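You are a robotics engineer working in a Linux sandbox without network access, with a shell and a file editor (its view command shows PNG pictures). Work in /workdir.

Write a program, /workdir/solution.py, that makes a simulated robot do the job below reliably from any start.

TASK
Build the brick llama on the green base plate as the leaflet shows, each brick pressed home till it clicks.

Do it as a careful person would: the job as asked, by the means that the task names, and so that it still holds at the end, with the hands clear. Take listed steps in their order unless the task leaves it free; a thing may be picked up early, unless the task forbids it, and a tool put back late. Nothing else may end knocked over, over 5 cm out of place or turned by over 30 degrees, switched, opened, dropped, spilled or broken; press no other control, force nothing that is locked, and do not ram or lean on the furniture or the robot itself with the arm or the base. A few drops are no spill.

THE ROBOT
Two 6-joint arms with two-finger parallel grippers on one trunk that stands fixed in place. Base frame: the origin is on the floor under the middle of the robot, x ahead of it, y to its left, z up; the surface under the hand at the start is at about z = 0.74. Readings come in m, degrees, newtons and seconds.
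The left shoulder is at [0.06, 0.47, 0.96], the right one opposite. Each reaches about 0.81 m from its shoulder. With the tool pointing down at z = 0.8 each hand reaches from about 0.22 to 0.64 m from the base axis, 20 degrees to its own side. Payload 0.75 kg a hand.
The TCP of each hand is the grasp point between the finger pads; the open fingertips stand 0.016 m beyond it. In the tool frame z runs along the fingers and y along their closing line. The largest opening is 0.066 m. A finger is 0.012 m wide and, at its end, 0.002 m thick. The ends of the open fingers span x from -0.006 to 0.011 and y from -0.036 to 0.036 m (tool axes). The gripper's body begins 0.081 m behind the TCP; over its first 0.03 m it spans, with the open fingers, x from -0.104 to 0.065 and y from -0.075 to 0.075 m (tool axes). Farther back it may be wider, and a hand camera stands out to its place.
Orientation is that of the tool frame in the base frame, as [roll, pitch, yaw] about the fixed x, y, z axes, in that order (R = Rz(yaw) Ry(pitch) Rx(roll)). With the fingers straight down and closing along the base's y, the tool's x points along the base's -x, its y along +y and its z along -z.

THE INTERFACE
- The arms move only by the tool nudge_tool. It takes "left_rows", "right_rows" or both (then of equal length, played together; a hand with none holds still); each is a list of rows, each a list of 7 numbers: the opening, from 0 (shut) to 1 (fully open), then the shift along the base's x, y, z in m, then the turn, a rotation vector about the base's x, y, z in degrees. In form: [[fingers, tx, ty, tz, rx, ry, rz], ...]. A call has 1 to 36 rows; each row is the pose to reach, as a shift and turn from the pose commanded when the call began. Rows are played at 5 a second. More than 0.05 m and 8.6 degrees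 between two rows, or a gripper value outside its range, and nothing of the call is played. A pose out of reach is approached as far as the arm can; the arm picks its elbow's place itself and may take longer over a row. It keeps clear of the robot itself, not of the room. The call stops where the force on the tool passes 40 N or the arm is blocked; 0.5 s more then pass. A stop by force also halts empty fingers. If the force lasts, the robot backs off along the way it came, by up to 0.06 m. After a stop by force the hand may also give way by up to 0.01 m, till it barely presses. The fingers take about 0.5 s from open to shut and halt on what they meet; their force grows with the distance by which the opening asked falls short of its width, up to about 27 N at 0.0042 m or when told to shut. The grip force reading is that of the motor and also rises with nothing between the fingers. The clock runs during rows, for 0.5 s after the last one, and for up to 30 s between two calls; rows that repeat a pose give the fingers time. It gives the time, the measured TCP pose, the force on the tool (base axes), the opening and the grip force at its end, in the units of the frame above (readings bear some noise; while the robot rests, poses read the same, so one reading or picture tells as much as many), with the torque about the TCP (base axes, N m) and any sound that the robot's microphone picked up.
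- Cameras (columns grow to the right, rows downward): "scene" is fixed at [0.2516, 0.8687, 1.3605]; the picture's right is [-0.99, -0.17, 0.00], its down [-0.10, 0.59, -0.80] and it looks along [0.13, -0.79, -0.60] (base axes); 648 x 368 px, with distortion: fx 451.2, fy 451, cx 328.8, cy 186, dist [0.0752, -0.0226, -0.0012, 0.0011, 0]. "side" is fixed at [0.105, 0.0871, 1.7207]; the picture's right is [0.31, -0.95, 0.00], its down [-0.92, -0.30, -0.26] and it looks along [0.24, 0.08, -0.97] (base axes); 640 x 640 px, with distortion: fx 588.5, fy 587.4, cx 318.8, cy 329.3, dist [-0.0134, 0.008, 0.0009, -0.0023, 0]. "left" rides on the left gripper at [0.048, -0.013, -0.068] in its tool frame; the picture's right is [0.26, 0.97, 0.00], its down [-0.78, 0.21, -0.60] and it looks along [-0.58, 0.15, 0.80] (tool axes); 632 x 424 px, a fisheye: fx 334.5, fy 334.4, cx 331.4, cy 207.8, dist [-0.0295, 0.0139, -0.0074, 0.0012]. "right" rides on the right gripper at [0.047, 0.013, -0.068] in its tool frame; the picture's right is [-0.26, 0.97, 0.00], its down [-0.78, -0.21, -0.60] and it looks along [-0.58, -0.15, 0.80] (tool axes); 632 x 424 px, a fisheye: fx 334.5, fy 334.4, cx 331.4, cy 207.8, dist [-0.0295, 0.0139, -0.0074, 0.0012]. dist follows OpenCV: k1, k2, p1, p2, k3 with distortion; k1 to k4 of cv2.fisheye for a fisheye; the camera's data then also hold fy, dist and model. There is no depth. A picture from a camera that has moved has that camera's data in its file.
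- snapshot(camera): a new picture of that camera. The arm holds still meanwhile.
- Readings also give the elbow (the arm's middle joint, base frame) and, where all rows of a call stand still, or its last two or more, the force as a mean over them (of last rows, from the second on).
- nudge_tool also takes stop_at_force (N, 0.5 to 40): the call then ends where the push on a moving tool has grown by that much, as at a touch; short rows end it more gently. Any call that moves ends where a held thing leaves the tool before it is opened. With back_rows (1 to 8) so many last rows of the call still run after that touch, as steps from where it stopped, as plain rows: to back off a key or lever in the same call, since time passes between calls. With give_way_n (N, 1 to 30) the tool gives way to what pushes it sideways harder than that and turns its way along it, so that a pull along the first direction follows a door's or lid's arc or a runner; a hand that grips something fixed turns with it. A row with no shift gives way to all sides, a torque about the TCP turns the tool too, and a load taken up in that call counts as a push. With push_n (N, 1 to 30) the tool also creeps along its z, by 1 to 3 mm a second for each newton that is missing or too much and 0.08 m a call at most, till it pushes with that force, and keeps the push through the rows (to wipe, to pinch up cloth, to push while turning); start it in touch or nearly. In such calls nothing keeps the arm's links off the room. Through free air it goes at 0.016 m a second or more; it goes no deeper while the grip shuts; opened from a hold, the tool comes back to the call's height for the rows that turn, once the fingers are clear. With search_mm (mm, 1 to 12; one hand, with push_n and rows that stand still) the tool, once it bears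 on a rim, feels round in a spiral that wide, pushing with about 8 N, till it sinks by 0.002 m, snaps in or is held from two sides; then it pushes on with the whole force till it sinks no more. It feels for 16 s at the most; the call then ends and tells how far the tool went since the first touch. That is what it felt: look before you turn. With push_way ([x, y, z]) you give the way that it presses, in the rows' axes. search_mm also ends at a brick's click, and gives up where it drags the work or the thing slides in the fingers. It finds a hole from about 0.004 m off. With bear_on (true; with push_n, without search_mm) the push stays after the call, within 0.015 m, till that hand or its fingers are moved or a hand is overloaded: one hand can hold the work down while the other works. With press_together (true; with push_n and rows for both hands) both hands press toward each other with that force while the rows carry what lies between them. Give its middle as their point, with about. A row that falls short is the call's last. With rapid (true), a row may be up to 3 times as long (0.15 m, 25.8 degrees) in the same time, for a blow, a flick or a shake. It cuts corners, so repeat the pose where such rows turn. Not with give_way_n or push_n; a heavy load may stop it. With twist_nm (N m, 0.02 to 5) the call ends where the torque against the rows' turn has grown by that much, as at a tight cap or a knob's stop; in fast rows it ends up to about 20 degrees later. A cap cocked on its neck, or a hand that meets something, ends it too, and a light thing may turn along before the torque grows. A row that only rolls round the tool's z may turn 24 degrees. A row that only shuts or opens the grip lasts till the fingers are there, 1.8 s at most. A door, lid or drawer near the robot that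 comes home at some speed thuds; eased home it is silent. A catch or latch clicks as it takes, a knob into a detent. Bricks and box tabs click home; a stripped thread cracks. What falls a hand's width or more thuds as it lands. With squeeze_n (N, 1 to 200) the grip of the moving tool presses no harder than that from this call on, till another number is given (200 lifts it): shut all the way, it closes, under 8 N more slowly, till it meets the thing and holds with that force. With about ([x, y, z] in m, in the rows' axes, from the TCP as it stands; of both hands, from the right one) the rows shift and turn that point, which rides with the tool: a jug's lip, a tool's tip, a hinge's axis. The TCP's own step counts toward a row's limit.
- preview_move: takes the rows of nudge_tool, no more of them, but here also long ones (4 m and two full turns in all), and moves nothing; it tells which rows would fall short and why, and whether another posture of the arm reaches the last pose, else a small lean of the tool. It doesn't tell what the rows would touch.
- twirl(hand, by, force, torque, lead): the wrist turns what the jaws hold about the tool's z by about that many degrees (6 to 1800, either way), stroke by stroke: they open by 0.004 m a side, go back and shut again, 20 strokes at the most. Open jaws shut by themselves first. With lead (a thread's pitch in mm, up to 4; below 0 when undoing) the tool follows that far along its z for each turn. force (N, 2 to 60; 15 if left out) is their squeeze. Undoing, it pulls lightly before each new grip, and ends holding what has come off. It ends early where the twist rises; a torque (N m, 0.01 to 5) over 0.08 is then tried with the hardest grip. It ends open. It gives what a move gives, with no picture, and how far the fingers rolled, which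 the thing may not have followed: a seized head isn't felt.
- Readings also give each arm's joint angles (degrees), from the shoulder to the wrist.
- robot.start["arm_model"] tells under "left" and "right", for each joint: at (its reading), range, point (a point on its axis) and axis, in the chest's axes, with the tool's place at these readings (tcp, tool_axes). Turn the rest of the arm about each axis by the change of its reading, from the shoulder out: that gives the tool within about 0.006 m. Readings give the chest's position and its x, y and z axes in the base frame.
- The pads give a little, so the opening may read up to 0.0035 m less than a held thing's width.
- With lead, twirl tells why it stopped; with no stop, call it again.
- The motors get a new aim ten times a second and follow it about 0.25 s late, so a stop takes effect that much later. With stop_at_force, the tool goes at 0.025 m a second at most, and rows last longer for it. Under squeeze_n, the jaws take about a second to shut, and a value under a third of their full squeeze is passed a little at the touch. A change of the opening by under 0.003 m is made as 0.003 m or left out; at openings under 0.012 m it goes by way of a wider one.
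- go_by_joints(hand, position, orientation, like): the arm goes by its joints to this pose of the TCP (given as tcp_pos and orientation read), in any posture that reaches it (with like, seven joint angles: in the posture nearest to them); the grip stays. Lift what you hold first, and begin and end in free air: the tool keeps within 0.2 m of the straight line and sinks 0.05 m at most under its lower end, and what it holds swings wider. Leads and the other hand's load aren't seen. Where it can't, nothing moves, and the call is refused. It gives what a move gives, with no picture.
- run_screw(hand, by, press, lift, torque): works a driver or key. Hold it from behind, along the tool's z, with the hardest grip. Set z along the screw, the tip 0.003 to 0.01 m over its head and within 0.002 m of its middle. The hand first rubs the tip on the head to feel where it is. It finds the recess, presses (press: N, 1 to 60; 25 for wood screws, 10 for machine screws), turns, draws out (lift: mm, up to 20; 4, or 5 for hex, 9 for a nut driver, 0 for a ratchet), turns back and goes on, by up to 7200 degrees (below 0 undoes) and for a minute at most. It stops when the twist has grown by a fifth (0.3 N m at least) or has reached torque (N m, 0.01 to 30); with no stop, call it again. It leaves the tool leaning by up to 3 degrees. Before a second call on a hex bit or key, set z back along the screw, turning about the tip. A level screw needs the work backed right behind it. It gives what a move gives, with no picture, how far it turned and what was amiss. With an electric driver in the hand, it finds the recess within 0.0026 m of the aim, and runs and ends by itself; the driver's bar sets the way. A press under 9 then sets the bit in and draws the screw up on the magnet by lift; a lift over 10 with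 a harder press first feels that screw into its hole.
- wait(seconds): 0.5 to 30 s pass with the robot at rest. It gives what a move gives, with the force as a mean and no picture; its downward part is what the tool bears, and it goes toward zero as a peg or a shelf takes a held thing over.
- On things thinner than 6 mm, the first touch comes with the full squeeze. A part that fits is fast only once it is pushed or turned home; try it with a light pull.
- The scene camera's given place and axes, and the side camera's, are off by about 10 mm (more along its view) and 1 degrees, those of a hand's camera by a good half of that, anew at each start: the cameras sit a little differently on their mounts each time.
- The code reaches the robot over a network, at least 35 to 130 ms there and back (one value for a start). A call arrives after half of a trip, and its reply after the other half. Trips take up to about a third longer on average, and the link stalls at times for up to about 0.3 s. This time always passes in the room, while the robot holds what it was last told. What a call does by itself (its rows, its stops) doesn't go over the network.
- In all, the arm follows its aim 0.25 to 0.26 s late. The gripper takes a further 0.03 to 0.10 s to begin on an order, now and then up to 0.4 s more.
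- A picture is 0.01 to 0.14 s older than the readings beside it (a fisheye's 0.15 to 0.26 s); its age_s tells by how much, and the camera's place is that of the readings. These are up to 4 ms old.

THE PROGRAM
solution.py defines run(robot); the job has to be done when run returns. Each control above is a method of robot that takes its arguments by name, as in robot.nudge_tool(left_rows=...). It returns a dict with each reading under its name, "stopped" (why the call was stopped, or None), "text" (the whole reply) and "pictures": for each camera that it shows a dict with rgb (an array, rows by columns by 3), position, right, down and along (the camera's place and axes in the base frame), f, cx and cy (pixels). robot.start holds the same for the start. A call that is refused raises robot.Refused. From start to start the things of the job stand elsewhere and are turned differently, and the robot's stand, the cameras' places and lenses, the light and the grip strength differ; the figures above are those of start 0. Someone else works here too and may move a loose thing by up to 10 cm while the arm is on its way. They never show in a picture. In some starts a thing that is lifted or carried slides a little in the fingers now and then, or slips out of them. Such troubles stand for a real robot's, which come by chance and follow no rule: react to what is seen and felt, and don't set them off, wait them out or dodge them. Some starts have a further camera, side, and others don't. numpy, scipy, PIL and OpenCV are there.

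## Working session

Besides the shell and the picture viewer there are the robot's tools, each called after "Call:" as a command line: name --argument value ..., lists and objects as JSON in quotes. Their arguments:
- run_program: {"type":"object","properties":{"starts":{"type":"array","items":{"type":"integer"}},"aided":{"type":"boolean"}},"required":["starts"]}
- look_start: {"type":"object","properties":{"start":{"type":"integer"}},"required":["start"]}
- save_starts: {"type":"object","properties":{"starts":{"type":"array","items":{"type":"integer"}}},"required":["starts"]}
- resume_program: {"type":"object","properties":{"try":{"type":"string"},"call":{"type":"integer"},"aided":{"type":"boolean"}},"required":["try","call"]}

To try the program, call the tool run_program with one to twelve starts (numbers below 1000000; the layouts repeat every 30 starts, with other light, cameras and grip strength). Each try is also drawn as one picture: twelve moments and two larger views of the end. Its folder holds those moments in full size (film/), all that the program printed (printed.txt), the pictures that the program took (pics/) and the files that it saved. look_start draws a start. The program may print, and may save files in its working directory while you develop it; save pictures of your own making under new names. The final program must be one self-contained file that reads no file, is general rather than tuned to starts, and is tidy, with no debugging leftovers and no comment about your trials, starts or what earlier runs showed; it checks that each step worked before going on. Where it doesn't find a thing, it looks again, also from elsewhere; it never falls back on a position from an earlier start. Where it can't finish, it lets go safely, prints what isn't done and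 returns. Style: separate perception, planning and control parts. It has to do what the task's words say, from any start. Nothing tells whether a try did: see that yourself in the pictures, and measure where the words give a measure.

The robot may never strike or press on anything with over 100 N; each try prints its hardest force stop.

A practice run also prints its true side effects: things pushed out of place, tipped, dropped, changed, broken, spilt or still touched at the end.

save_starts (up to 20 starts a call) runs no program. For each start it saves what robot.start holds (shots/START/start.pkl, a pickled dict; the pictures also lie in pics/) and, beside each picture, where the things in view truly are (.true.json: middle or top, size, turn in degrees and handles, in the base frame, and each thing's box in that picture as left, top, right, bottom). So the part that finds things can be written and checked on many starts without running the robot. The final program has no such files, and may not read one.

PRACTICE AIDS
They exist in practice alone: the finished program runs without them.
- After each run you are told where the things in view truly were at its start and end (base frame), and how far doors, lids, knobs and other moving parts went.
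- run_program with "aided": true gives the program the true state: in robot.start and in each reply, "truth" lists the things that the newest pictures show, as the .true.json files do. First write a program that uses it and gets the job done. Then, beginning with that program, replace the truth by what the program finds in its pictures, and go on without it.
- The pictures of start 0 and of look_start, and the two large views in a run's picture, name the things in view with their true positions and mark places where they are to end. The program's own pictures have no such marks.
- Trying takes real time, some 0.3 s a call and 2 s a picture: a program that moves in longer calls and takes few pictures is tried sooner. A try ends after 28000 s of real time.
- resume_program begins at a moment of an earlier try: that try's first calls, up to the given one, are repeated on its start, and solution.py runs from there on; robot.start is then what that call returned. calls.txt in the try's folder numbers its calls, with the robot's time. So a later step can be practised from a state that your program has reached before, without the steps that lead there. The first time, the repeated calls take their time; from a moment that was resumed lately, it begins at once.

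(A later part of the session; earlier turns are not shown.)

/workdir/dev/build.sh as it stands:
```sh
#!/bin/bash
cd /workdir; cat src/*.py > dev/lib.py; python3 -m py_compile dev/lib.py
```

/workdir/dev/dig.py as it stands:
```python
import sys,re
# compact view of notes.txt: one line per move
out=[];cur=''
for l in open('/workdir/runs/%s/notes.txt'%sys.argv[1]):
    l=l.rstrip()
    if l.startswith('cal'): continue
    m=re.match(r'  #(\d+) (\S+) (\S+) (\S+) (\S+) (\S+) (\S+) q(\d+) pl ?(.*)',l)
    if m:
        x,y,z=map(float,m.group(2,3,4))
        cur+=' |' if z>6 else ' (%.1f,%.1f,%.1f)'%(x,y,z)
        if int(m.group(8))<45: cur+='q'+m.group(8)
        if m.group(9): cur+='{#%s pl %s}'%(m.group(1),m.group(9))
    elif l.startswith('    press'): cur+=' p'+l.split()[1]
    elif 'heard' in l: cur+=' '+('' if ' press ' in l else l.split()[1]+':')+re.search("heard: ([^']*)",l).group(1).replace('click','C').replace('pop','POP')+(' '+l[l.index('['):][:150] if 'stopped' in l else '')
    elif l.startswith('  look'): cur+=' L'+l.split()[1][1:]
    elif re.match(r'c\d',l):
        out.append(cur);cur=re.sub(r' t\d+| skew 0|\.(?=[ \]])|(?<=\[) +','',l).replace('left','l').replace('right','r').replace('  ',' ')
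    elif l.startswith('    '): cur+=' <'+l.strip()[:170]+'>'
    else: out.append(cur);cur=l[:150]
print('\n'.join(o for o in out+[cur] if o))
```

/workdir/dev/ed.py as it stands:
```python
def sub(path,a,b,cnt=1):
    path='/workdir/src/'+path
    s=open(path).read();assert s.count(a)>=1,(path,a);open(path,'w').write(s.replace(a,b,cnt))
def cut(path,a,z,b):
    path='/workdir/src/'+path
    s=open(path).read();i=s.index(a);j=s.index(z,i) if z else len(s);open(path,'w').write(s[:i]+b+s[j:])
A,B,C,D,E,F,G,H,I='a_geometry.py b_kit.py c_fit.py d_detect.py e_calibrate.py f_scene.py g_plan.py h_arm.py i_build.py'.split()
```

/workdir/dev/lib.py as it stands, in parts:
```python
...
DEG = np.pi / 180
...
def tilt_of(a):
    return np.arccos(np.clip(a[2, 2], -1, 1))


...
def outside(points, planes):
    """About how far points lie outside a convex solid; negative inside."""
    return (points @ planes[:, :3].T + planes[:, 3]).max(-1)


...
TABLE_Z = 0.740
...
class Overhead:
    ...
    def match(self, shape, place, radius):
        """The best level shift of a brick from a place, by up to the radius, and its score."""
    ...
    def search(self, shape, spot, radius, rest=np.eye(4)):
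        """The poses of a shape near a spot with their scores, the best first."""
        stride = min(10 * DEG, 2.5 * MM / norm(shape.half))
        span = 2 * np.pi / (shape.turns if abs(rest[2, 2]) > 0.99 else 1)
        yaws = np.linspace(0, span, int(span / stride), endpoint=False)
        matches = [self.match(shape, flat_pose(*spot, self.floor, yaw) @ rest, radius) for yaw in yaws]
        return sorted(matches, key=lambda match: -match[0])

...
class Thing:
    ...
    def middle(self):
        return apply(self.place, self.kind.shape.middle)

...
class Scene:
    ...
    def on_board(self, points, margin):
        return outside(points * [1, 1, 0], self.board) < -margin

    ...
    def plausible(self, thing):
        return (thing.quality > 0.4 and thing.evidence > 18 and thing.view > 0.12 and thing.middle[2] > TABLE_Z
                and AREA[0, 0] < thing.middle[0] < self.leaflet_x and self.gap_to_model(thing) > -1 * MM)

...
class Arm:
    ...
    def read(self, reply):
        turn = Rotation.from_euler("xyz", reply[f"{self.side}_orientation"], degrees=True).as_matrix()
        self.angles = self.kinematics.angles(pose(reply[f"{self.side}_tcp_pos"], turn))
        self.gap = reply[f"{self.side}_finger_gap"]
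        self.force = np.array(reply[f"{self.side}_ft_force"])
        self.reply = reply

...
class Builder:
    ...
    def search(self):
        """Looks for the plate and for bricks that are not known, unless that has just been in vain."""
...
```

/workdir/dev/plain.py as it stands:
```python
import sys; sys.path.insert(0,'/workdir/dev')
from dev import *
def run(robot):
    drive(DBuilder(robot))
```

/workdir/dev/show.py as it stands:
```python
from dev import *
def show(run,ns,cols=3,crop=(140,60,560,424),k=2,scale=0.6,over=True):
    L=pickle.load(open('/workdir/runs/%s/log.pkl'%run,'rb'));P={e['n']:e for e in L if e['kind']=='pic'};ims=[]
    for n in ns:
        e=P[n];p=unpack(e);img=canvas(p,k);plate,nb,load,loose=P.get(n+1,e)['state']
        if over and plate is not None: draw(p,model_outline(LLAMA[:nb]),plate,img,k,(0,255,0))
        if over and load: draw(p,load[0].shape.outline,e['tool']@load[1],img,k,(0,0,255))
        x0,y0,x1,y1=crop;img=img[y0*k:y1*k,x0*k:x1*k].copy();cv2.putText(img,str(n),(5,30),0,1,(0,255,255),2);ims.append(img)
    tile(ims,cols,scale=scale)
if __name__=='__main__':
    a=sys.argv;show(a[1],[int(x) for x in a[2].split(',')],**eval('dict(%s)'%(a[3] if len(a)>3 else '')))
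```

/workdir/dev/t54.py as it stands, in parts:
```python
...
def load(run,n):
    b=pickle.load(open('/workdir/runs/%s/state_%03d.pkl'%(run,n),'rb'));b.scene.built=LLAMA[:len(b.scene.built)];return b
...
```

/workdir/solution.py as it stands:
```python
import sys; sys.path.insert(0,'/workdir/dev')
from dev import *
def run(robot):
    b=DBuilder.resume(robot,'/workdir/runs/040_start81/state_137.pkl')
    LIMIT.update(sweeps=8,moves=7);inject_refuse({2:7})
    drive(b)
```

Call:
resume_program --try "040_start81" --call 137

```text
start 81: the program ran to its end; ended at 704 s after 39 calls; force stops 0; side effects: none; picture: runs/042_start81/film.png
truly, at the start (base frame, m): green base plate middle [0.424, 0.073, 0.751], turned 100.0 degrees; brown two-by-two brick middle [0.333, 0.065, 0.758], turned 52.0 degrees; brown two-by-two brick middle [0.284, -0.091, 0.758], turned 103.0 degrees; white two-by-two brick middle [0.573, 0.118, 0.758], turned 33.0 degrees; white two-by-two brick middle [0.589, -0.224, 0.758], turned -154.0 degrees; white two-by-six brick middle [0.297, 0.163, 0.758], turned -84.0 degrees; white two-by-two sloped brick middle [0.522, 0.009, 0.758], turned 74.0 degrees; red two-by-two brick middle [0.587, 0.22, 0.758], turned 88.0 degrees; white two-by-three brick middle [0.452, -0.22, 0.758], turned 142.0 degrees; yellow round brick middle [0.571, -0.111, 0.758], turned -174.0 degrees; pink two-by-two brick middle [0.579, 0.039, 0.758], turned -73.0 degrees; white two-by-two brick middle [0.469, -0.047, 0.758], turned -152.0 degrees; beige two-by-three brick middle [0.403, -0.081, 0.758], turned 39.0 degrees; white two-by-two sloped brick middle [0.505, 0.26, 0.756], turned 15.0 degrees; brown one-by-two brick middle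 [0.455, 0.199, 0.758], turned 35.0 degrees; tennis ball middle [0.467, 0.366, 0.778], turned 58.0 degrees
truly, at the end (base frame, m): green base plate middle [0.424, 0.073, 0.751], turned 100.0 degrees; brown two-by-two brick middle [0.333, 0.065, 0.758], turned 52.0 degrees; brown two-by-two brick middle [0.284, -0.091, 0.758], turned 103.0 degrees; white two-by-two brick middle [0.573, 0.118, 0.758], turned 33.0 degrees; white two-by-two brick middle [0.589, -0.224, 0.758], turned -154.0 degrees; white two-by-six brick middle [0.326, 0.198, 0.758], turned -123.0 degrees; white two-by-two sloped brick middle [0.527, -0.013, 0.758], turned 31.0 degrees; red two-by-two brick middle [0.587, 0.22, 0.758], turned 88.0 degrees; white two-by-three brick middle [0.452, -0.22, 0.758], turned 142.0 degrees; yellow round brick middle [0.571, -0.111, 0.758], turned -174.0 degrees; pink two-by-two brick middle [0.579, 0.039, 0.758], turned -73.0 degrees; white two-by-two brick middle [0.483, -0.113, 0.758], turned 121.0 degrees; beige two-by-three brick middle [0.399, -0.073, 0.758], turned 61.0 degrees; white two-by-two sloped brick middle [0.513, 0.216, 0.758], turned -180.0 degrees; brown one-by-two brick middle [0.433, 0.214, 0.758], turned 2.0 degrees; linen box right latch middle [0.312, 0.682, 0.784], turned to 118.0 degrees (shut 0.0, open 120.0)
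truly, parts that move: linen box right latch turns from 0 (shut) to 120 (open) degrees: 118 at the start, 118 to 118 on the way, 118 at the end
moves 7 pics 13 pops 0 looks 4 real 298
The run was aborted 0
```

```bash
cd /workdir && cut -c1-170 runs/042_start81/notes.txt | head -40;  python3 dev/show.py 042_start81 3,4,5,6,7,8 "cols=3,crop=(0,0,632,424),scale=.4,over=False"
```

```text
c137 t0 r1 left white 2x6 stage lean -24 skew 0 [391. 181.] -> [340. 188.] head -120
sweep c147 missing ['white 2x6'] True
  look #3 [340. 188.] missing ['white 2x6'] True
c149 t493 r48 left white 2x6 stage lean -40 skew 0 [244. 117.] -> [ 365. -165.] head -76
c151 t513 r73 left white 2x6 stage lean -24 skew 0 [339. 189.] -> [530. 152.] head -91
sweep c153 missing ['white 2x6'] True
  look #6 [339. 189.] missing ['white 2x6'] True
  look #7 [339. 189.] missing ['white 2x6'] True
  look #8 [320. 190.] missing ['white 2x6'] True
c159 t597 r178 left white 2x6 stage lean -40 skew 0 [237. 128.] -> [305. 180.] head -133
c161 t618 r201 left white 2x6 stage lean -40 skew 0 [319. 190.] -> [335. 180.] head -109
c163 t637 r226 left white 2x6 stage lean -40 skew 0 [340. 188.] -> [335. 195.] head -121
c173 t691 r277 right white 2x6 stage lean -40 skew 0 [251.  93.] -> [ 380. -150.] head 99
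The run was aborted 0
```

View /workdir/v/a.png

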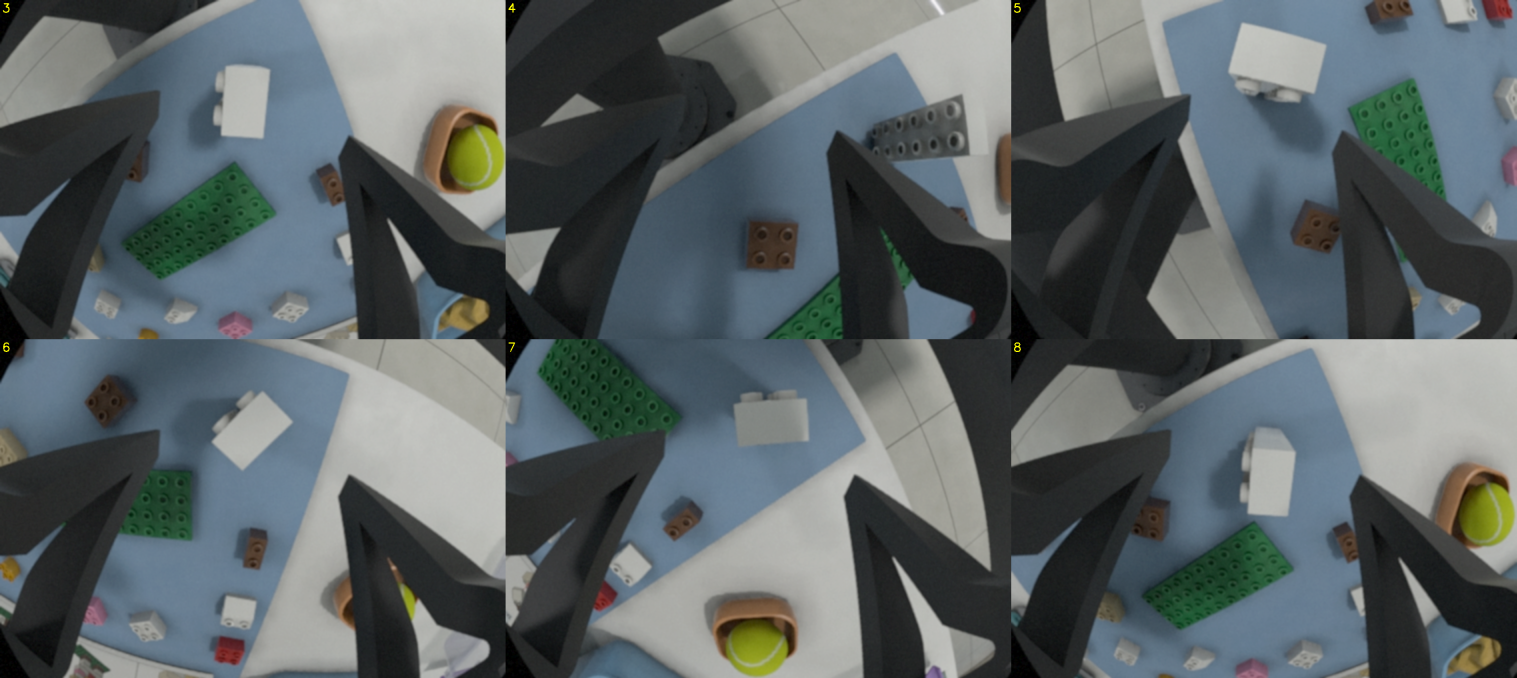

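```bash
cd /workdir && cat > dev/t63.py <<'E'
from dev import *
import glob
for f in sorted(glob.glob('runs/04[12]_start81/state_*.pkl')):
    b=pickle.load(open(f,'rb'))
    print(f[5:],[((t.middle*1e3).round().tolist(),'t%.0f q%.2f e%.0f v%.2f'%(tilt_of(t.place)/DEG,t.quality,t.evidence,t.view),round(float(outside(t.middle[None]*[1,1,0],b.scene.board)[0]*1e3))) for t in b.scene.loose if t.kind.form=='2x6'])
E
python3 dev/t63.py
```

```text
041_start81/state_137.pkl [([391.0, 181.0, 760.0], 't179 q0.76 e162 v0.70', -66)]
041_start81/state_147.pkl []
041_start81/state_149.pkl [([247.0, 108.0, 794.0], 't90 q0.54 e92 v0.75', 26)]
041_start81/state_151.pkl []
041_start81/state_173.pkl []
041_start81/state_185.pkl []
041_start81/state_222.pkl []
041_start81/state_244.pkl []
041_start81/state_255.pkl []
041_start81/state_275.pkl []
042_start81/state_137.pkl [([391.0, 181.0, 760.0], 't179 q0.76 e162 v0.70', -66)]
042_start81/state_147.pkl [([335.0, 180.0, 794.0], 't90 q1.00 e0 v0.60', -61)]
042_start81/state_149.pkl [([250.0, 110.0, 794.0], 't90 q0.54 e89 v0.77', 22), ([334.0, 181.0, 795.0], 't91 q0.65 e64 v0.90', -59)]
042_start81/state_151.pkl [([334.0, 181.0, 793.0], 't90 q0.56 e91 v0.67', -60)]
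042_start81/state_153.pkl []
042_start81/state_159.pkl [([244.0, 121.0, 793.0], 't90 q0.49 e72 v0.80', 29)]
042_start81/state_161.pkl [([328.0, 187.0, 793.0], 't90 q0.54 e71 v0.57', -54), ([263.0, 83.0, 762.0], 't87 q0.43 e29 v0.78', 9)]
042_start81/state_163.pkl [([335.0, 179.0, 795.0], 't90 q0.46 e55 v1.00', -61)]
042_start81/state_173.pkl [([257.0, 85.0, 794.0], 't90 q0.48 e58 v0.91', 16), ([335.0, 195.0, 756.0], 't0 q1.00 e60 v0.60', -52)]
042_start81/state_176.pkl [([334.0, 196.0, 755.0], 't0 q0.82 e170 v0.56', -52)]
```

```bash
cd /workdir && cat > dev/e72.py <<'E'
from ed import *
sub(F,'''        return (thing.quality > 0.4 and thing.evidence > 18 and thing.view > 0.12 and thing.middle[2] > TABLE_Z
''','''        needed = 0.4 if thing.upright or self.on_board(thing.middle, 0) else 0.6
        return (thing.quality > needed and thing.evidence > 18 and thing.view > 0.12 and thing.middle[2] > TABLE_Z
''')
E
cd dev && python3 e72.py && cd .. && sh dev/build.sh; (timeout 560 python3 dev/sim2.py 4 0 1 > /tmp/a.txt 2>&1 & timeout 560 python3 dev/sim2.py 6 0 1 > /tmp/b.txt 2>&1; wait); cut -c1-150 /tmp/a.txt | tail -31;  cut -c1-150 /tmp/b.txt | grep -v -i " ok" | tail
```

```text
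0 4 18 3s  L L MOVED L L L L L (r24) L L L (r8) L (r40) L L L 
1 4 20 4s  (l8) L [P1] (l30) L L L MOVED L L L (r8) L (r16) L L L L L L 
2 4 21 15s  (l) (l) (l8) R [P1] L R L L L L MOVED (l-24) (r) L L L L L L L 
3 4 17 3s  L R R L L L L L L L (l40) L (r) L L (l30) L 
4 4 22 11s  (l) MOVED (r-8) L [P1] R R L L L L (r24) L (r) L L (r30) L (r-16) L L L 
5 4 17 3s  (l24) L L L (l44) L L MOVED L L L L L L L L L 
6 4 22 11s  MOVED (l) (l) (r) L [P1] (r30) L L L L L L (r8) L L L (r) L L L L 
7 4 20 5s  (l-35) MOVED (r16) L (r30) L L L L L L (r) L (r) L L L L L L 
8 4 19 4s  (l16) (l40s30) MOVED (l-35) L (r) L L L L L L L L L L L L L 
9 4 21 5s  (l) L [P1] (l48) L L L L L L MOVED L (r30) L L (r) L (r24) L L L 
10 4 20 4s  L (r) L L (r24) L L L L (r) L (r16) MOVED L L (r48) L L L L 
11 4 20 4s  (r35) (l16) L [P1] L L L L L L (r) L L L (r) L (r16) L L L 
12 4 17 3s  (l24) L L L L L L L (r16) L L MOVED L L L L L 
13 4 16 3s  L L R R L L L (r) L R L R MOVED L L L 
14 4 18 3s  (l30) MOVED R R R L L L (l) R R L L L L L (r30) L 
15 4 18 3s  L MOVED L L L L L (l) L (r24) L L L L L L (r48) L 
16 4 22 7s  (l8) (l) (r) L [P1] L L L L L L MOVED (r8) L L L (r8) L (r16) L L L 
17 4 21 5s  L [P1] (r16) L L L L L L (r30) L (r16) L (r) L (r16) L (r) L L L 
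18 4 21 7s  (l-35) L [P1] R L L L L L (r24) MOVED L (l24) L L (r-16) L (r30) L L L 
19 4 17 3s  (l8) L L L L L L L (l40) L L MOVED L L L L L 
20 4 19 5s  (l8) (l) R [P1] L MOVED L L L L L (l30) L L L L L L L 
21 4 22 6s  (l) L L L (r8) L L L L (r) L (r24) L (l40) L (r8) L (r) L L (r35) L 
22 4 17 3s  MOVED L L L L L L L (l35) L L L L (r) L L L 
23 4 22 8s  R MOVED [P1] R R R (l24) R (l) R R (r8) R R R (l8) R R (l) R (l) R 
24 4 19 5s  (r48s30) (l30) L (r16) L L L L MOVED [P5] L L L L L L L L L 
25 4 20 4s  (l) (l) R [P1] (r35) L L L MOVED L L L (r16) L L L L R L L 
26 4 19 3s  L R L (r) L L L L (l16) L L (r35) L (r16) L (r8) L L L 
27 4 23 4s  (r40s15) (l44) (l24) L (r30) L L (r-16) L L L L L MOVED (r) L (l35) L (r30) L L L L 
28 4 18 2s  (r35) L L L L L L L (r24) L L L L L MOVED L (l16) L 
29 4 22 4s  (l24) (l8) L (r16) L L L L L L (r) MOVED (r) L L L (r40) L (r) L L L 
20 6 24 8s  MOVED R [P1] (l24) R R R (l) R (l) R (l) R (l35) R R R (l) R R (l) R (l) R 
21 6 21 5s  (l) L L R L L L L (r) L (r24) L (l40) L (r8) L (r) L L (r30) L 
22 6 17 4s  L L L L L L MOVED L (l35) L L L L (r) L L L 
23 6 22 8s  R [P1] R (r) R R (l24) R (l) R R MOVED R R R (l8) R R (l) R (l) R 
24 6 19 4s  MOVED (r52s15) (l30) (l35) L L L L (l24) L L L L L L L L L L 
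25 6 18 4s  R [P1] MOVED R L L L L L (r16) L L L L (r) L L L 
26 6 20 4s  L R MOVED L (r) L L (l16) L L L L (r35) L (r16) L (r8) L L L 
27 6 22 4s  (r44s15) (l44) (l24) L L L (r-16) L MOVED L L L L (r) L (l35) L (r35) L L L L 
28 6 16 2s  L (r30) L L L L L L (r16) L L L L L L L 
29 6 20 4s  (l24) L (r16) MOVED L L L L L L (r) L L L (r40) L (r) L L L 
```

```bash
cd /workdir && cat dev/sim2.py | tail -30; grep -c . /tmp/b.txt; grep -i -E "fail|stuck|error" /tmp/a.txt /tmp/b.txt; cp dev/plain.py solution.py
```

```text
from sim import *
def simulate(i,seed,moved=1):
    rng=np.random.default_rng(seed*100+i)
    sc=truth_scene(i);K={s:Kinematics(start(i),s) for s in('left','right')};pl=Planner(sc,K);out='';t0=time.time();n=0
    off=rng.normal(0,3*MM,3)*[1,1,0];sc.leaflet_x+=rng.normal(0,4*MM)-0.008
    true={t:shifted(t.place,off) for t in sc.loose};plate=shifted(sc.plate,off);when=rng.integers(0,16,moved);idle=0
    def jit(p,s=1.5): return shifted(p,rng.normal(0,s*MM,3)*[1,1,0])@pose(turn=(0,0,rng.normal(0,0.01)))
    while sc.to_do and n<50:
        for t in sc.loose: t.place=jit(true[t])
        sc.plate=jit(plate);m=pl.next_move();plate=sc.plate if not sc.built else plate;n+=1
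        if m is None:
            idle+=1;out+=' ?'
            if idle>3: out+=' STUCK %s %s'%(sc.to_do[0].kind,[(t.middle[:2]*1e3).round().tolist() for t in sc.loose if t.kind==sc.to_do[0].kind]);pickle.dump(pl,open('/tmp/stuck_%d_%d.pkl'%(i,seed),'wb'));break
            continue
        if n in when and m.brick is not None:
            t=m.brick;room=Room(sc,[t])
            for k in range(200):
                a=rng.uniform(0,6.28);p=shifted(true[t],rng.uniform(0.04,0.1)*np.array([np.cos(a),np.sin(a),0]))@pose(turn=(0,0,rng.normal(0,0.5)))
                pts=apply(p,box_skin(t.kind.shape.box[[0,-1]].T,5*MM))
                if room.distance(pts).min()>8*MM and sc.on_board(pts,0).all() and pts[:,0].max()<sc.leaflet_x-0.06: true[t]=p;out+=' MOVED';break
            continue
        tag=m.side[0]+('%d'%round(m.grasp.lean/DEG) if m.grasp.lean else '')+('s%d'%round(m.grasp.skew/DEG) if m.grasp.skew else '')
        if m.brick is None: plate=m.goal@inv(m.step.place);out+=' [P%d]'%len(sc.built)
        elif m.step: sc.loose.remove(m.brick);sc.built.append(m.step);out+=' '+m.side[0].upper()
        else: true[m.brick]=jit(m.goal,2);out+=' (%s)'%tag
    print(i,seed,n,'%.0fs'%(time.time()-t0),out,'' if not sc.to_do else 'FAIL',flush=True);return sc,pl
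if __name__=='__main__':
    for i in range(int(sys.argv[2]),30,int(sys.argv[3])): simulate(i,int(sys.argv[1]))
30
```

Call:
run_program --starts '[96,97,102,109,110,111]'

```text
start 96: the program ran to its end; ended at 825 s after 381 calls; force stops 0; side effects: none; picture: runs/043_start96/film.png
truly, at the start (base frame, m): green base plate middle [0.501, 0.021, 0.751], turned 154.0 degrees; brown two-by-two brick middle [0.368, -0.217, 0.758], turned -85.0 degrees; brown two-by-two brick middle [0.595, -0.092, 0.758], turned 111.0 degrees; white two-by-two brick middle [0.287, -0.244, 0.758], turned 112.0 degrees; white two-by-two brick middle [0.335, 0.018, 0.758], turned -158.0 degrees; white two-by-six brick middle [0.575, 0.171, 0.758], turned 139.0 degrees; white two-by-two sloped brick middle [0.478, 0.206, 0.758], turned -44.0 degrees; red two-by-two brick middle [0.351, 0.239, 0.758], turned 106.0 degrees; white two-by-three brick middle [0.512, -0.129, 0.758], turned -132.0 degrees; yellow round brick middle [0.378, 0.093, 0.758], turned -119.0 degrees; pink two-by-two brick middle [0.291, 0.16, 0.758], turned -106.0 degrees; white two-by-two brick middle [0.353, -0.098, 0.758], turned 132.0 degrees; beige two-by-three brick middle [0.275, 0.016, 0.758], turned -95.0 degrees; white two-by-two sloped brick middle [0.322, 0.083, 0.758], turned -8.0 degrees; brown one-by-two brick middle [0.398, 0.268, 0.755], turned 111.0 degrees; tennis ball middle [0.536, 0.344, 0.778], turned 78.0 degrees
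truly, at the end (base frame, m): green base plate middle [0.442, 0.113, 0.751], turned 118.0 degrees; brown two-by-two brick middle [0.434, 0.127, 0.764], turned -152.0 degrees; brown two-by-two brick middle [0.464, 0.071, 0.764], turned 118.0 degrees; white two-by-two brick middle [0.426, 0.142, 0.86], turned 28.0 degrees; white two-by-two brick middle [0.434, 0.127, 0.783], turned -152.0 degrees; white two-by-six brick middle [0.449, 0.099, 0.803], turned 118.0 degrees; white two-by-two sloped brick middle [0.418, 0.156, 0.899], turned 118.0 degrees; red two-by-two brick middle [0.449, 0.099, 0.822], turned 118.0 degrees; white two-by-three brick middle [0.43, 0.135, 0.822], turned 118.0 degrees; yellow round brick middle [0.449, 0.099, 0.841], turned 28.0 degrees; pink two-by-two brick middle [0.426, 0.142, 0.841], turned -152.0 degrees; white two-by-two brick middle [0.464, 0.071, 0.783], turned 118.0 degrees; beige two-by-three brick middle [0.422, 0.149, 0.879], turned -62.0 degrees; white two-by-two sloped brick middle [0.464, 0.071, 0.822], turned -62.0 degrees; brown one-by-two brick middle [0.43, 0.135, 0.899], turned 29.0 degrees; folded teal t-shirt middle [0.455, -0.39, 0.771], turned -89.0 degrees
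truly, parts that move: linen box right latch turns from 0 (shut) to 120 (open) degrees: 118 at the start, 118 to 118 on the way, 118 at the end
moves 20 pics 95 pops 0 looks 2 real 1108
DONE 14

start 97: the program ran to its end; ended at 909 s after 436 calls; force stops 0; side effects: none; picture: runs/043_start97/film.png
truly, at the start (base frame, m): green base plate middle [0.443, 0.099, 0.751], turned -90.0 degrees; brown two-by-two brick middle [0.533, -0.017, 0.758], turned -17.0 degrees; brown two-by-two brick middle [0.571, -0.142, 0.758], turned -87.0 degrees; white two-by-two brick middle [0.326, 0.112, 0.758], turned 178.0 degrees; white two-by-two brick middle [0.553, 0.046, 0.758], turned -175.0 degrees; white two-by-six brick middle [0.501, 0.223, 0.758], turned -19.0 degrees; white two-by-two sloped brick middle [0.546, 0.137, 0.758], turned -118.0 degrees; red two-by-two brick middle [0.537, 0.311, 0.758], turned 178.0 degrees; white two-by-three brick middle [0.384, -0.114, 0.758], turned -111.0 degrees; yellow round brick middle [0.446, -0.12, 0.758], turned 22.0 degrees; pink two-by-two brick middle [0.324, 0.168, 0.758], turned -178.0 degrees; white two-by-two brick middle [0.274, 0.115, 0.758], turned -64.0 degrees; beige two-by-three brick middle [0.307, -0.095, 0.758], turned -116.0 degrees; white two-by-two sloped brick middle [0.411, 0.271, 0.758], turned -146.0 degrees; brown one-by-two brick middle [0.373, 0.348, 0.758], turned 36.0 degrees; folded teal t-shirt middle [0.455, -0.29, 0.771], turned -89.0 degrees
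truly, at the end (base frame, m): green base plate middle [0.449, 0.097, 0.751], turned -90.0 degrees; brown two-by-two brick middle [0.449, 0.049, 0.764], turned -90.0 degrees; brown two-by-two brick middle [0.449, 0.113, 0.764], turned 0.0 degrees; white two-by-two brick middle [0.449, 0.113, 0.783], turned -90.0 degrees; white two-by-two brick middle [0.449, 0.129, 0.86], turned -90.0 degrees; white two-by-six brick middle [0.449, 0.081, 0.803], turned -90.0 degrees; white two-by-two sloped brick middle [0.449, 0.145, 0.898], turned 90.0 degrees; red two-by-two brick middle [0.449, 0.081, 0.822], turned 180.0 degrees; white two-by-three brick middle [0.449, 0.121, 0.822], turned 90.0 degrees; yellow round brick middle [0.449, 0.081, 0.841], turned 180.0 degrees; pink two-by-two brick middle [0.449, 0.129, 0.841], turned -90.0 degrees; white two-by-two brick middle [0.449, 0.049, 0.783], turned -90.0 degrees; beige two-by-three brick middle [0.449, 0.137, 0.879], turned 90.0 degrees; white two-by-two sloped brick middle [0.449, 0.049, 0.822], turned -90.0 degrees; brown one-by-two brick middle [0.449, 0.121, 0.899], turned 0.0 degrees; tennis ball middle [0.463, 0.421, 0.778], turned 92.0 degrees
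moves 19 pics 120 pops 0 looks 2 real 1238
DONE 14

start 102: the program ran to its end; ended at 824 s after 403 calls; force stops 0; side effects: none; picture: runs/043_start102/film.png
truly, at the start (base frame, m): green base plate middle [0.486, 0.106, 0.751], turned -117.0 degrees; brown two-by-two brick middle [0.288, 0.005, 0.758], turned -142.0 degrees; brown two-by-two brick middle [0.419, -0.047, 0.758], turned 118.0 degrees; white two-by-two brick middle [0.371, 0.064, 0.758], turned 70.0 degrees; white two-by-two brick middle [0.355, 0.006, 0.758], turned -83.0 degrees; white two-by-six brick middle [0.501, 0.284, 0.758], turned 43.0 degrees; white two-by-two sloped brick middle [0.314, 0.21, 0.758], turned -14.0 degrees; red two-by-two brick middle [0.587, 0.192, 0.758], turned -69.0 degrees; white two-by-three brick middle [0.547, -0.113, 0.758], turned -137.0 degrees; yellow round brick middle [0.282, -0.138, 0.756], turned -175.0 degrees; pink two-by-two brick middle [0.33, 0.366, 0.758], turned -120.0 degrees; white two-by-two brick middle [0.349, 0.272, 0.758], turned 99.0 degrees; beige two-by-three brick middle [0.591, 0.108, 0.758], turned 64.0 degrees; white two-by-two sloped brick middle [0.281, 0.088, 0.758], turned 25.0 degrees; brown one-by-two brick middle [0.411, 0.314, 0.758], turned -139.0 degrees; folded teal t-shirt middle [0.405, -0.29, 0.771], turned -89.0 degrees
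truly, at the end (base frame, m): green base plate middle [0.487, 0.105, 0.751], turned -116.0 degrees; brown two-by-two brick middle [0.494, 0.119, 0.764], turned -116.0 degrees; brown two-by-two brick middle [0.466, 0.061, 0.764], turned 154.0 degrees; white two-by-two brick middle [0.494, 0.119, 0.783], turned 64.0 degrees; white two-by-two brick middle [0.501, 0.134, 0.86], turned -26.0 degrees; white two-by-six brick middle [0.48, 0.09, 0.803], turned -116.0 degrees; white two-by-two sloped brick middle [0.466, 0.062, 0.822], turned -116.0 degrees; red two-by-two brick middle [0.48, 0.09, 0.822], turned -26.0 degrees; white two-by-three brick middle [0.497, 0.126, 0.822], turned -116.0 degrees; yellow round brick middle [0.48, 0.09, 0.841], turned 154.0 degrees; pink two-by-two brick middle [0.501, 0.133, 0.841], turned -116.0 degrees; white two-by-two brick middle [0.466, 0.061, 0.783], turned 64.0 degrees; beige two-by-three brick middle [0.504, 0.141, 0.879], turned -116.0 degrees; white two-by-two sloped brick middle [0.508, 0.148, 0.899], turned 64.0 degrees; brown one-by-two brick middle [0.498, 0.127, 0.899], turned 154.0 degrees; tennis ball middle [0.427, 0.478, 0.778], turned 73.0 degrees
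moves 17 pics 113 pops 0 looks 2 real 1173
DONE 14

start 109: the program ran to its end; ended at 750 s after 348 calls; force stops 0; side effects: none; picture: runs/043_start109/film.png
truly, at the start (base frame, m): green base plate middle [0.398, 0.148, 0.751], turned 179.0 degrees; brown two-by-two brick middle [0.456, -0.031, 0.758], turned -23.0 degrees; brown two-by-two brick middle [0.346, -0.005, 0.758], turned -38.0 degrees; white two-by-two brick middle [0.395, 0.058, 0.758], turned 71.0 degrees; white two-by-two brick middle [0.436, 0.246, 0.758], turned 35.0 degrees; white two-by-six brick middle [0.575, 0.319, 0.758], turned -106.0 degrees; white two-by-two sloped brick middle [0.54, 0.149, 0.758], turned 13.0 degrees; red two-by-two brick middle [0.487, 0.43, 0.758], turned -141.0 degrees; white two-by-three brick middle [0.578, 0.012, 0.758], turned 161.0 degrees; yellow round brick middle [0.343, 0.218, 0.758], turned 167.0 degrees; pink two-by-two brick middle [0.564, 0.45, 0.758], turned -11.0 degrees; white two-by-two brick middle [0.322, 0.306, 0.758], turned -144.0 degrees; beige two-by-three brick middle [0.568, 0.229, 0.758], turned 141.0 degrees; white two-by-two sloped brick middle [0.286, 0.373, 0.758], turned 128.0 degrees; brown one-by-two brick middle [0.396, 0.469, 0.752], turned 154.0 degrees; folded teal t-shirt middle [0.455, -0.19, 0.771], turned -89.0 degrees
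truly, at the end (base frame, m): green base plate middle [0.397, 0.148, 0.751], turned 180.0 degrees; brown two-by-two brick middle [0.349, 0.149, 0.764], turned 90.0 degrees; brown two-by-two brick middle [0.413, 0.148, 0.764], turned 0.0 degrees; white two-by-two brick middle [0.429, 0.148, 0.86], turned 180.0 degrees; white two-by-two brick middle [0.413, 0.148, 0.783], turned 90.0 degrees; white two-by-six brick middle [0.381, 0.149, 0.803], turned 0.0 degrees; white two-by-two sloped brick middle [0.445, 0.148, 0.899], turned 0.0 degrees; red two-by-two brick middle [0.381, 0.149, 0.822], turned 90.0 degrees; white two-by-three brick middle [0.421, 0.148, 0.822], turned 180.0 degrees; yellow round brick middle [0.381, 0.149, 0.841], turned -90.0 degrees; pink two-by-two brick middle [0.429, 0.148, 0.841], turned 0.0 degrees; white two-by-two brick middle [0.349, 0.149, 0.783], turned 180.0 degrees; beige two-by-three brick middle [0.437, 0.148, 0.879], turned 180.0 degrees; white two-by-two sloped brick middle [0.349, 0.149, 0.822], turned 180.0 degrees; brown one-by-two brick middle [0.421, 0.149, 0.899], turned 90.0 degrees; tennis ball middle [0.529, 0.542, 0.778], turned 106.0 degrees
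moves 16 pics 92 pops 0 looks 2 real 1091
DONE 14

start 110: the program ran to its end; ended at 833 s after 383 calls; force stops 0; side effects: none; picture: runs/043_start110/film.png
truly, at the start (base frame, m): green base plate middle [0.57, -0.082, 0.751], turned 111.0 degrees; brown two-by-two brick middle [0.498, 0.095, 0.758], turned -21.0 degrees; brown two-by-two brick middle [0.446, -0.137, 0.758], turned 65.0 degrees; white two-by-two brick middle [0.393, 0.009, 0.758], turned 81.0 degrees; white two-by-two brick middle [0.463, 0.005, 0.758], turned 121.0 degrees; white two-by-six brick middle [0.587, 0.295, 0.758], turned -14.0 degrees; white two-by-two sloped brick middle [0.405, 0.117, 0.758], turned 32.0 degrees; red two-by-two brick middle [0.446, 0.316, 0.755], turned -143.0 degrees; white two-by-three brick middle [0.614, 0.139, 0.758], turned 103.0 degrees; yellow round brick middle [0.394, -0.081, 0.758], turned 98.0 degrees; pink two-by-two brick middle [0.327, -0.058, 0.758], turned 161.0 degrees; white two-by-two brick middle [0.339, 0.222, 0.758], turned 146.0 degrees; beige two-by-three brick middle [0.328, 0.074, 0.758], turned 19.0 degrees; white two-by-two sloped brick middle [0.328, 0.14, 0.758], turned -27.0 degrees; brown one-by-two brick middle [0.533, 0.202, 0.758], turned -115.0 degrees; folded teal t-shirt middle [0.505, -0.34, 0.771], turned -89.0 degrees
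truly, at the end (base frame, m): green base plate middle [0.417, 0.142, 0.751], turned 134.0 degrees; brown two-by-two brick middle [0.384, 0.177, 0.764], turned -46.0 degrees; brown two-by-two brick middle [0.428, 0.13, 0.764], turned 44.0 degrees; white two-by-two brick middle [0.428, 0.13, 0.783], turned 134.0 degrees; white two-by-two brick middle [0.439, 0.119, 0.86], turned 134.0 degrees; white two-by-six brick middle [0.406, 0.154, 0.803], turned -46.0 degrees; white two-by-two sloped brick middle [0.384, 0.177, 0.822], turned 134.0 degrees; red two-by-two brick middle [0.406, 0.154, 0.822], turned 134.0 degrees; white two-by-three brick middle [0.434, 0.125, 0.822], turned 134.0 degrees; yellow round brick middle [0.406, 0.154, 0.841], turned -46.0 degrees; pink two-by-two brick middle [0.439, 0.119, 0.841], turned -136.0 degrees; white two-by-two brick middle [0.384, 0.177, 0.783], turned 133.0 degrees; beige two-by-three brick middle [0.444, 0.113, 0.879], turned 134.0 degrees; white two-by-two sloped brick middle [0.45, 0.107, 0.899], turned -46.0 degrees; brown one-by-two brick middle [0.433, 0.125, 0.899], turned -136.0 degrees; tennis ball middle [0.499, 0.406, 0.778], turned 86.0 degrees
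moves 19 pics 100 pops 0 looks 2 real 1123
DONE 14

start 111: the program ran to its end; ended at 892 s after 391 calls; force stops 0; side effects: none; picture: runs/043_start111/film.png
truly, at the start (base frame, m): green base plate middle [0.424, 0.073, 0.751], turned 100.0 degrees; brown two-by-two brick middle [0.333, 0.065, 0.758], turned 52.0 degrees; brown two-by-two brick middle [0.284, -0.091, 0.758], turned 103.0 degrees; white two-by-two brick middle [0.573, 0.118, 0.758], turned 33.0 degrees; white two-by-two brick middle [0.589, -0.224, 0.758], turned -154.0 degrees; white two-by-six brick middle [0.297, 0.163, 0.758], turned -84.0 degrees; white two-by-two sloped brick middle [0.522, 0.009, 0.758], turned 74.0 degrees; red two-by-two brick middle [0.587, 0.22, 0.758], turned 88.0 degrees; white two-by-three brick middle [0.452, -0.22, 0.758], turned 142.0 degrees; yellow round brick middle [0.571, -0.111, 0.758], turned -174.0 degrees; pink two-by-two brick middle [0.579, 0.039, 0.758], turned -73.0 degrees; white two-by-two brick middle [0.469, -0.047, 0.758], turned -152.0 degrees; beige two-by-three brick middle [0.403, -0.081, 0.758], turned 39.0 degrees; white two-by-two sloped brick middle [0.505, 0.26, 0.756], turned 15.0 degrees; brown one-by-two brick middle [0.455, 0.199, 0.758], turned 35.0 degrees; folded teal t-shirt middle [0.455, -0.39, 0.771], turned -89.0 degrees
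truly, at the end (base frame, m): green base plate middle [0.424, 0.071, 0.751], turned 100.0 degrees; brown two-by-two brick middle [0.432, 0.024, 0.764], turned 10.0 degrees; brown two-by-two brick middle [0.421, 0.087, 0.764], turned 100.0 degrees; white two-by-two brick middle [0.421, 0.087, 0.783], turned 10.0 degrees; white two-by-two brick middle [0.432, 0.024, 0.783], turned 100.0 degrees; white two-by-six brick middle [0.427, 0.056, 0.803], turned -80.0 degrees; white two-by-two sloped brick middle [0.416, 0.119, 0.899], turned 100.0 degrees; red two-by-two brick middle [0.427, 0.056, 0.822], turned 10.0 degrees; white two-by-three brick middle [0.42, 0.095, 0.822], turned -80.0 degrees; yellow round brick middle [0.427, 0.056, 0.841], turned 10.0 degrees; pink two-by-two brick middle [0.418, 0.103, 0.841], turned -170.0 degrees; white two-by-two brick middle [0.418, 0.103, 0.86], turned -170.0 degrees; beige two-by-three brick middle [0.417, 0.111, 0.879], turned -80.0 degrees; white two-by-two sloped brick middle [0.432, 0.024, 0.822], turned -80.0 degrees; brown one-by-two brick middle [0.42, 0.095, 0.899], turned 10.0 degrees; folded teal t-shirt middle [0.455, -0.39, 0.771], turned -89.0 degrees
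moves 21 pics 94 pops 0 looks 2 real 1146
DONE 14
```

```bash
cd /workdir && cat dev/d.sh; cat > dev/stat.py <<'E'
import sys,glob,re
from collections import Counter,defaultdict
# compact statistics of logged runs: landings and presses per step, maximum force, odd lines
for run in sys.argv[1:]:
  for f in sorted(glob.glob('/workdir/runs/%s_*/notes.txt'%run)):
    L=open(f).read().split('\n');out=[];odd=[];cur=None;fmax=0
    for l in L:
        m=re.match(r'c\d+ t\d+ r\d+ (\w+) (.*?) (step \d+|stage) lean (\S+) skew (\S+)',l)
        if m:
            cur=dict(n=m.group(3).replace('step ','') if m.group(2)!='PLATE' else 'P',side=m.group(1)[0],looks=0,press=0,k=m.group(2));out.append(cur)
        elif re.match(r'  #\d+',l) and cur: cur['looks']+=1
        elif l.startswith('    press'):
            cur['press']+=1;fmax=max(fmax,float(re.findall(r'[-\d.]+',l)[3]))
        elif 'pop' in l or 'thud' in l or 'stopped' in l or l.startswith(('Mishap','The','sweep')) or 'reach' in l: odd.append((cur and cur['n'],l.strip()[:110]))
        elif l.startswith('    held'):
            v=[float(x) for x in l.split('moved')[1].split()];q=float(re.search(r'q([\d.]+)',l).group(1))
            if q<0.33 or max(map(abs,v[:3]))>4.5 or max(map(abs,v[3:]))>8: odd.append((cur['n'],l.strip()))
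    print(f.split('/')[-2],'F%.0f'%fmax,' '.join('%s:%d/%d'%(c['n'],c['looks']-c['press']-1,c['press']) for c in out if c['n'] not in('stage','P') and (c['looks']-c['press']-1>2 or c['press']>2 or c['looks']==0)),[l for l in L if l.startswith('misfit')][0][7:40] if any(l.startswith('misfit') for l in L) else '')
    for o in odd[:8]: print('    ',*o)
E
python3 dev/stat.py 043
```

```text
#!/bin/bash
# digest without the uneventful moves
for r in /workdir/runs/$1_start*; do r=$(basename $r); echo "== $r"; python3 /workdir/dev/dig.py $r | grep -vE '^c[0-9]+ r[0-9]+ . [a-z]+ [a-z0-9]+ (stage lean -?[0-9]+ [^|<]*head -?[0-9]+$|step [0-9]+ lean -?[0-9]+ [^|<]*\| (\([^)]*\) ){1,2}(p[0-9]+ \([^)]*\) )?C p[0-9]+ \([^)]*\)( L[0-9]+ L[0-9]+)?$)' | cut -c1-${2:-700}; done
043_start102 F28 0:4/2 3:5/2 6:3/1 7:11/5 10:4/1 11:3/1 1.24 leaflet 0.656 missing [] n 1
043_start109 F28 4:3/2 6:1/3 10:4/4 13:4/3 1.41 leaflet 0.668 missing [] n 1
043_start110 F22 0:3/1 4:3/1 7:3/1 0.99 leaflet 0.712 missing [] n 1
043_start111 F25 5:3/1 1.25 leaflet 0.668 missing [] n 1
043_start96 F23 0:-1/0 6:4/5 1.07 leaflet 0.656 missing [] n 1
043_start97 F24 5:5/2 6:3/2 7:3/1 9:5/2 10:3/2 11:9/6 1.41 leaflet 0.668 missing [] n 1
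```

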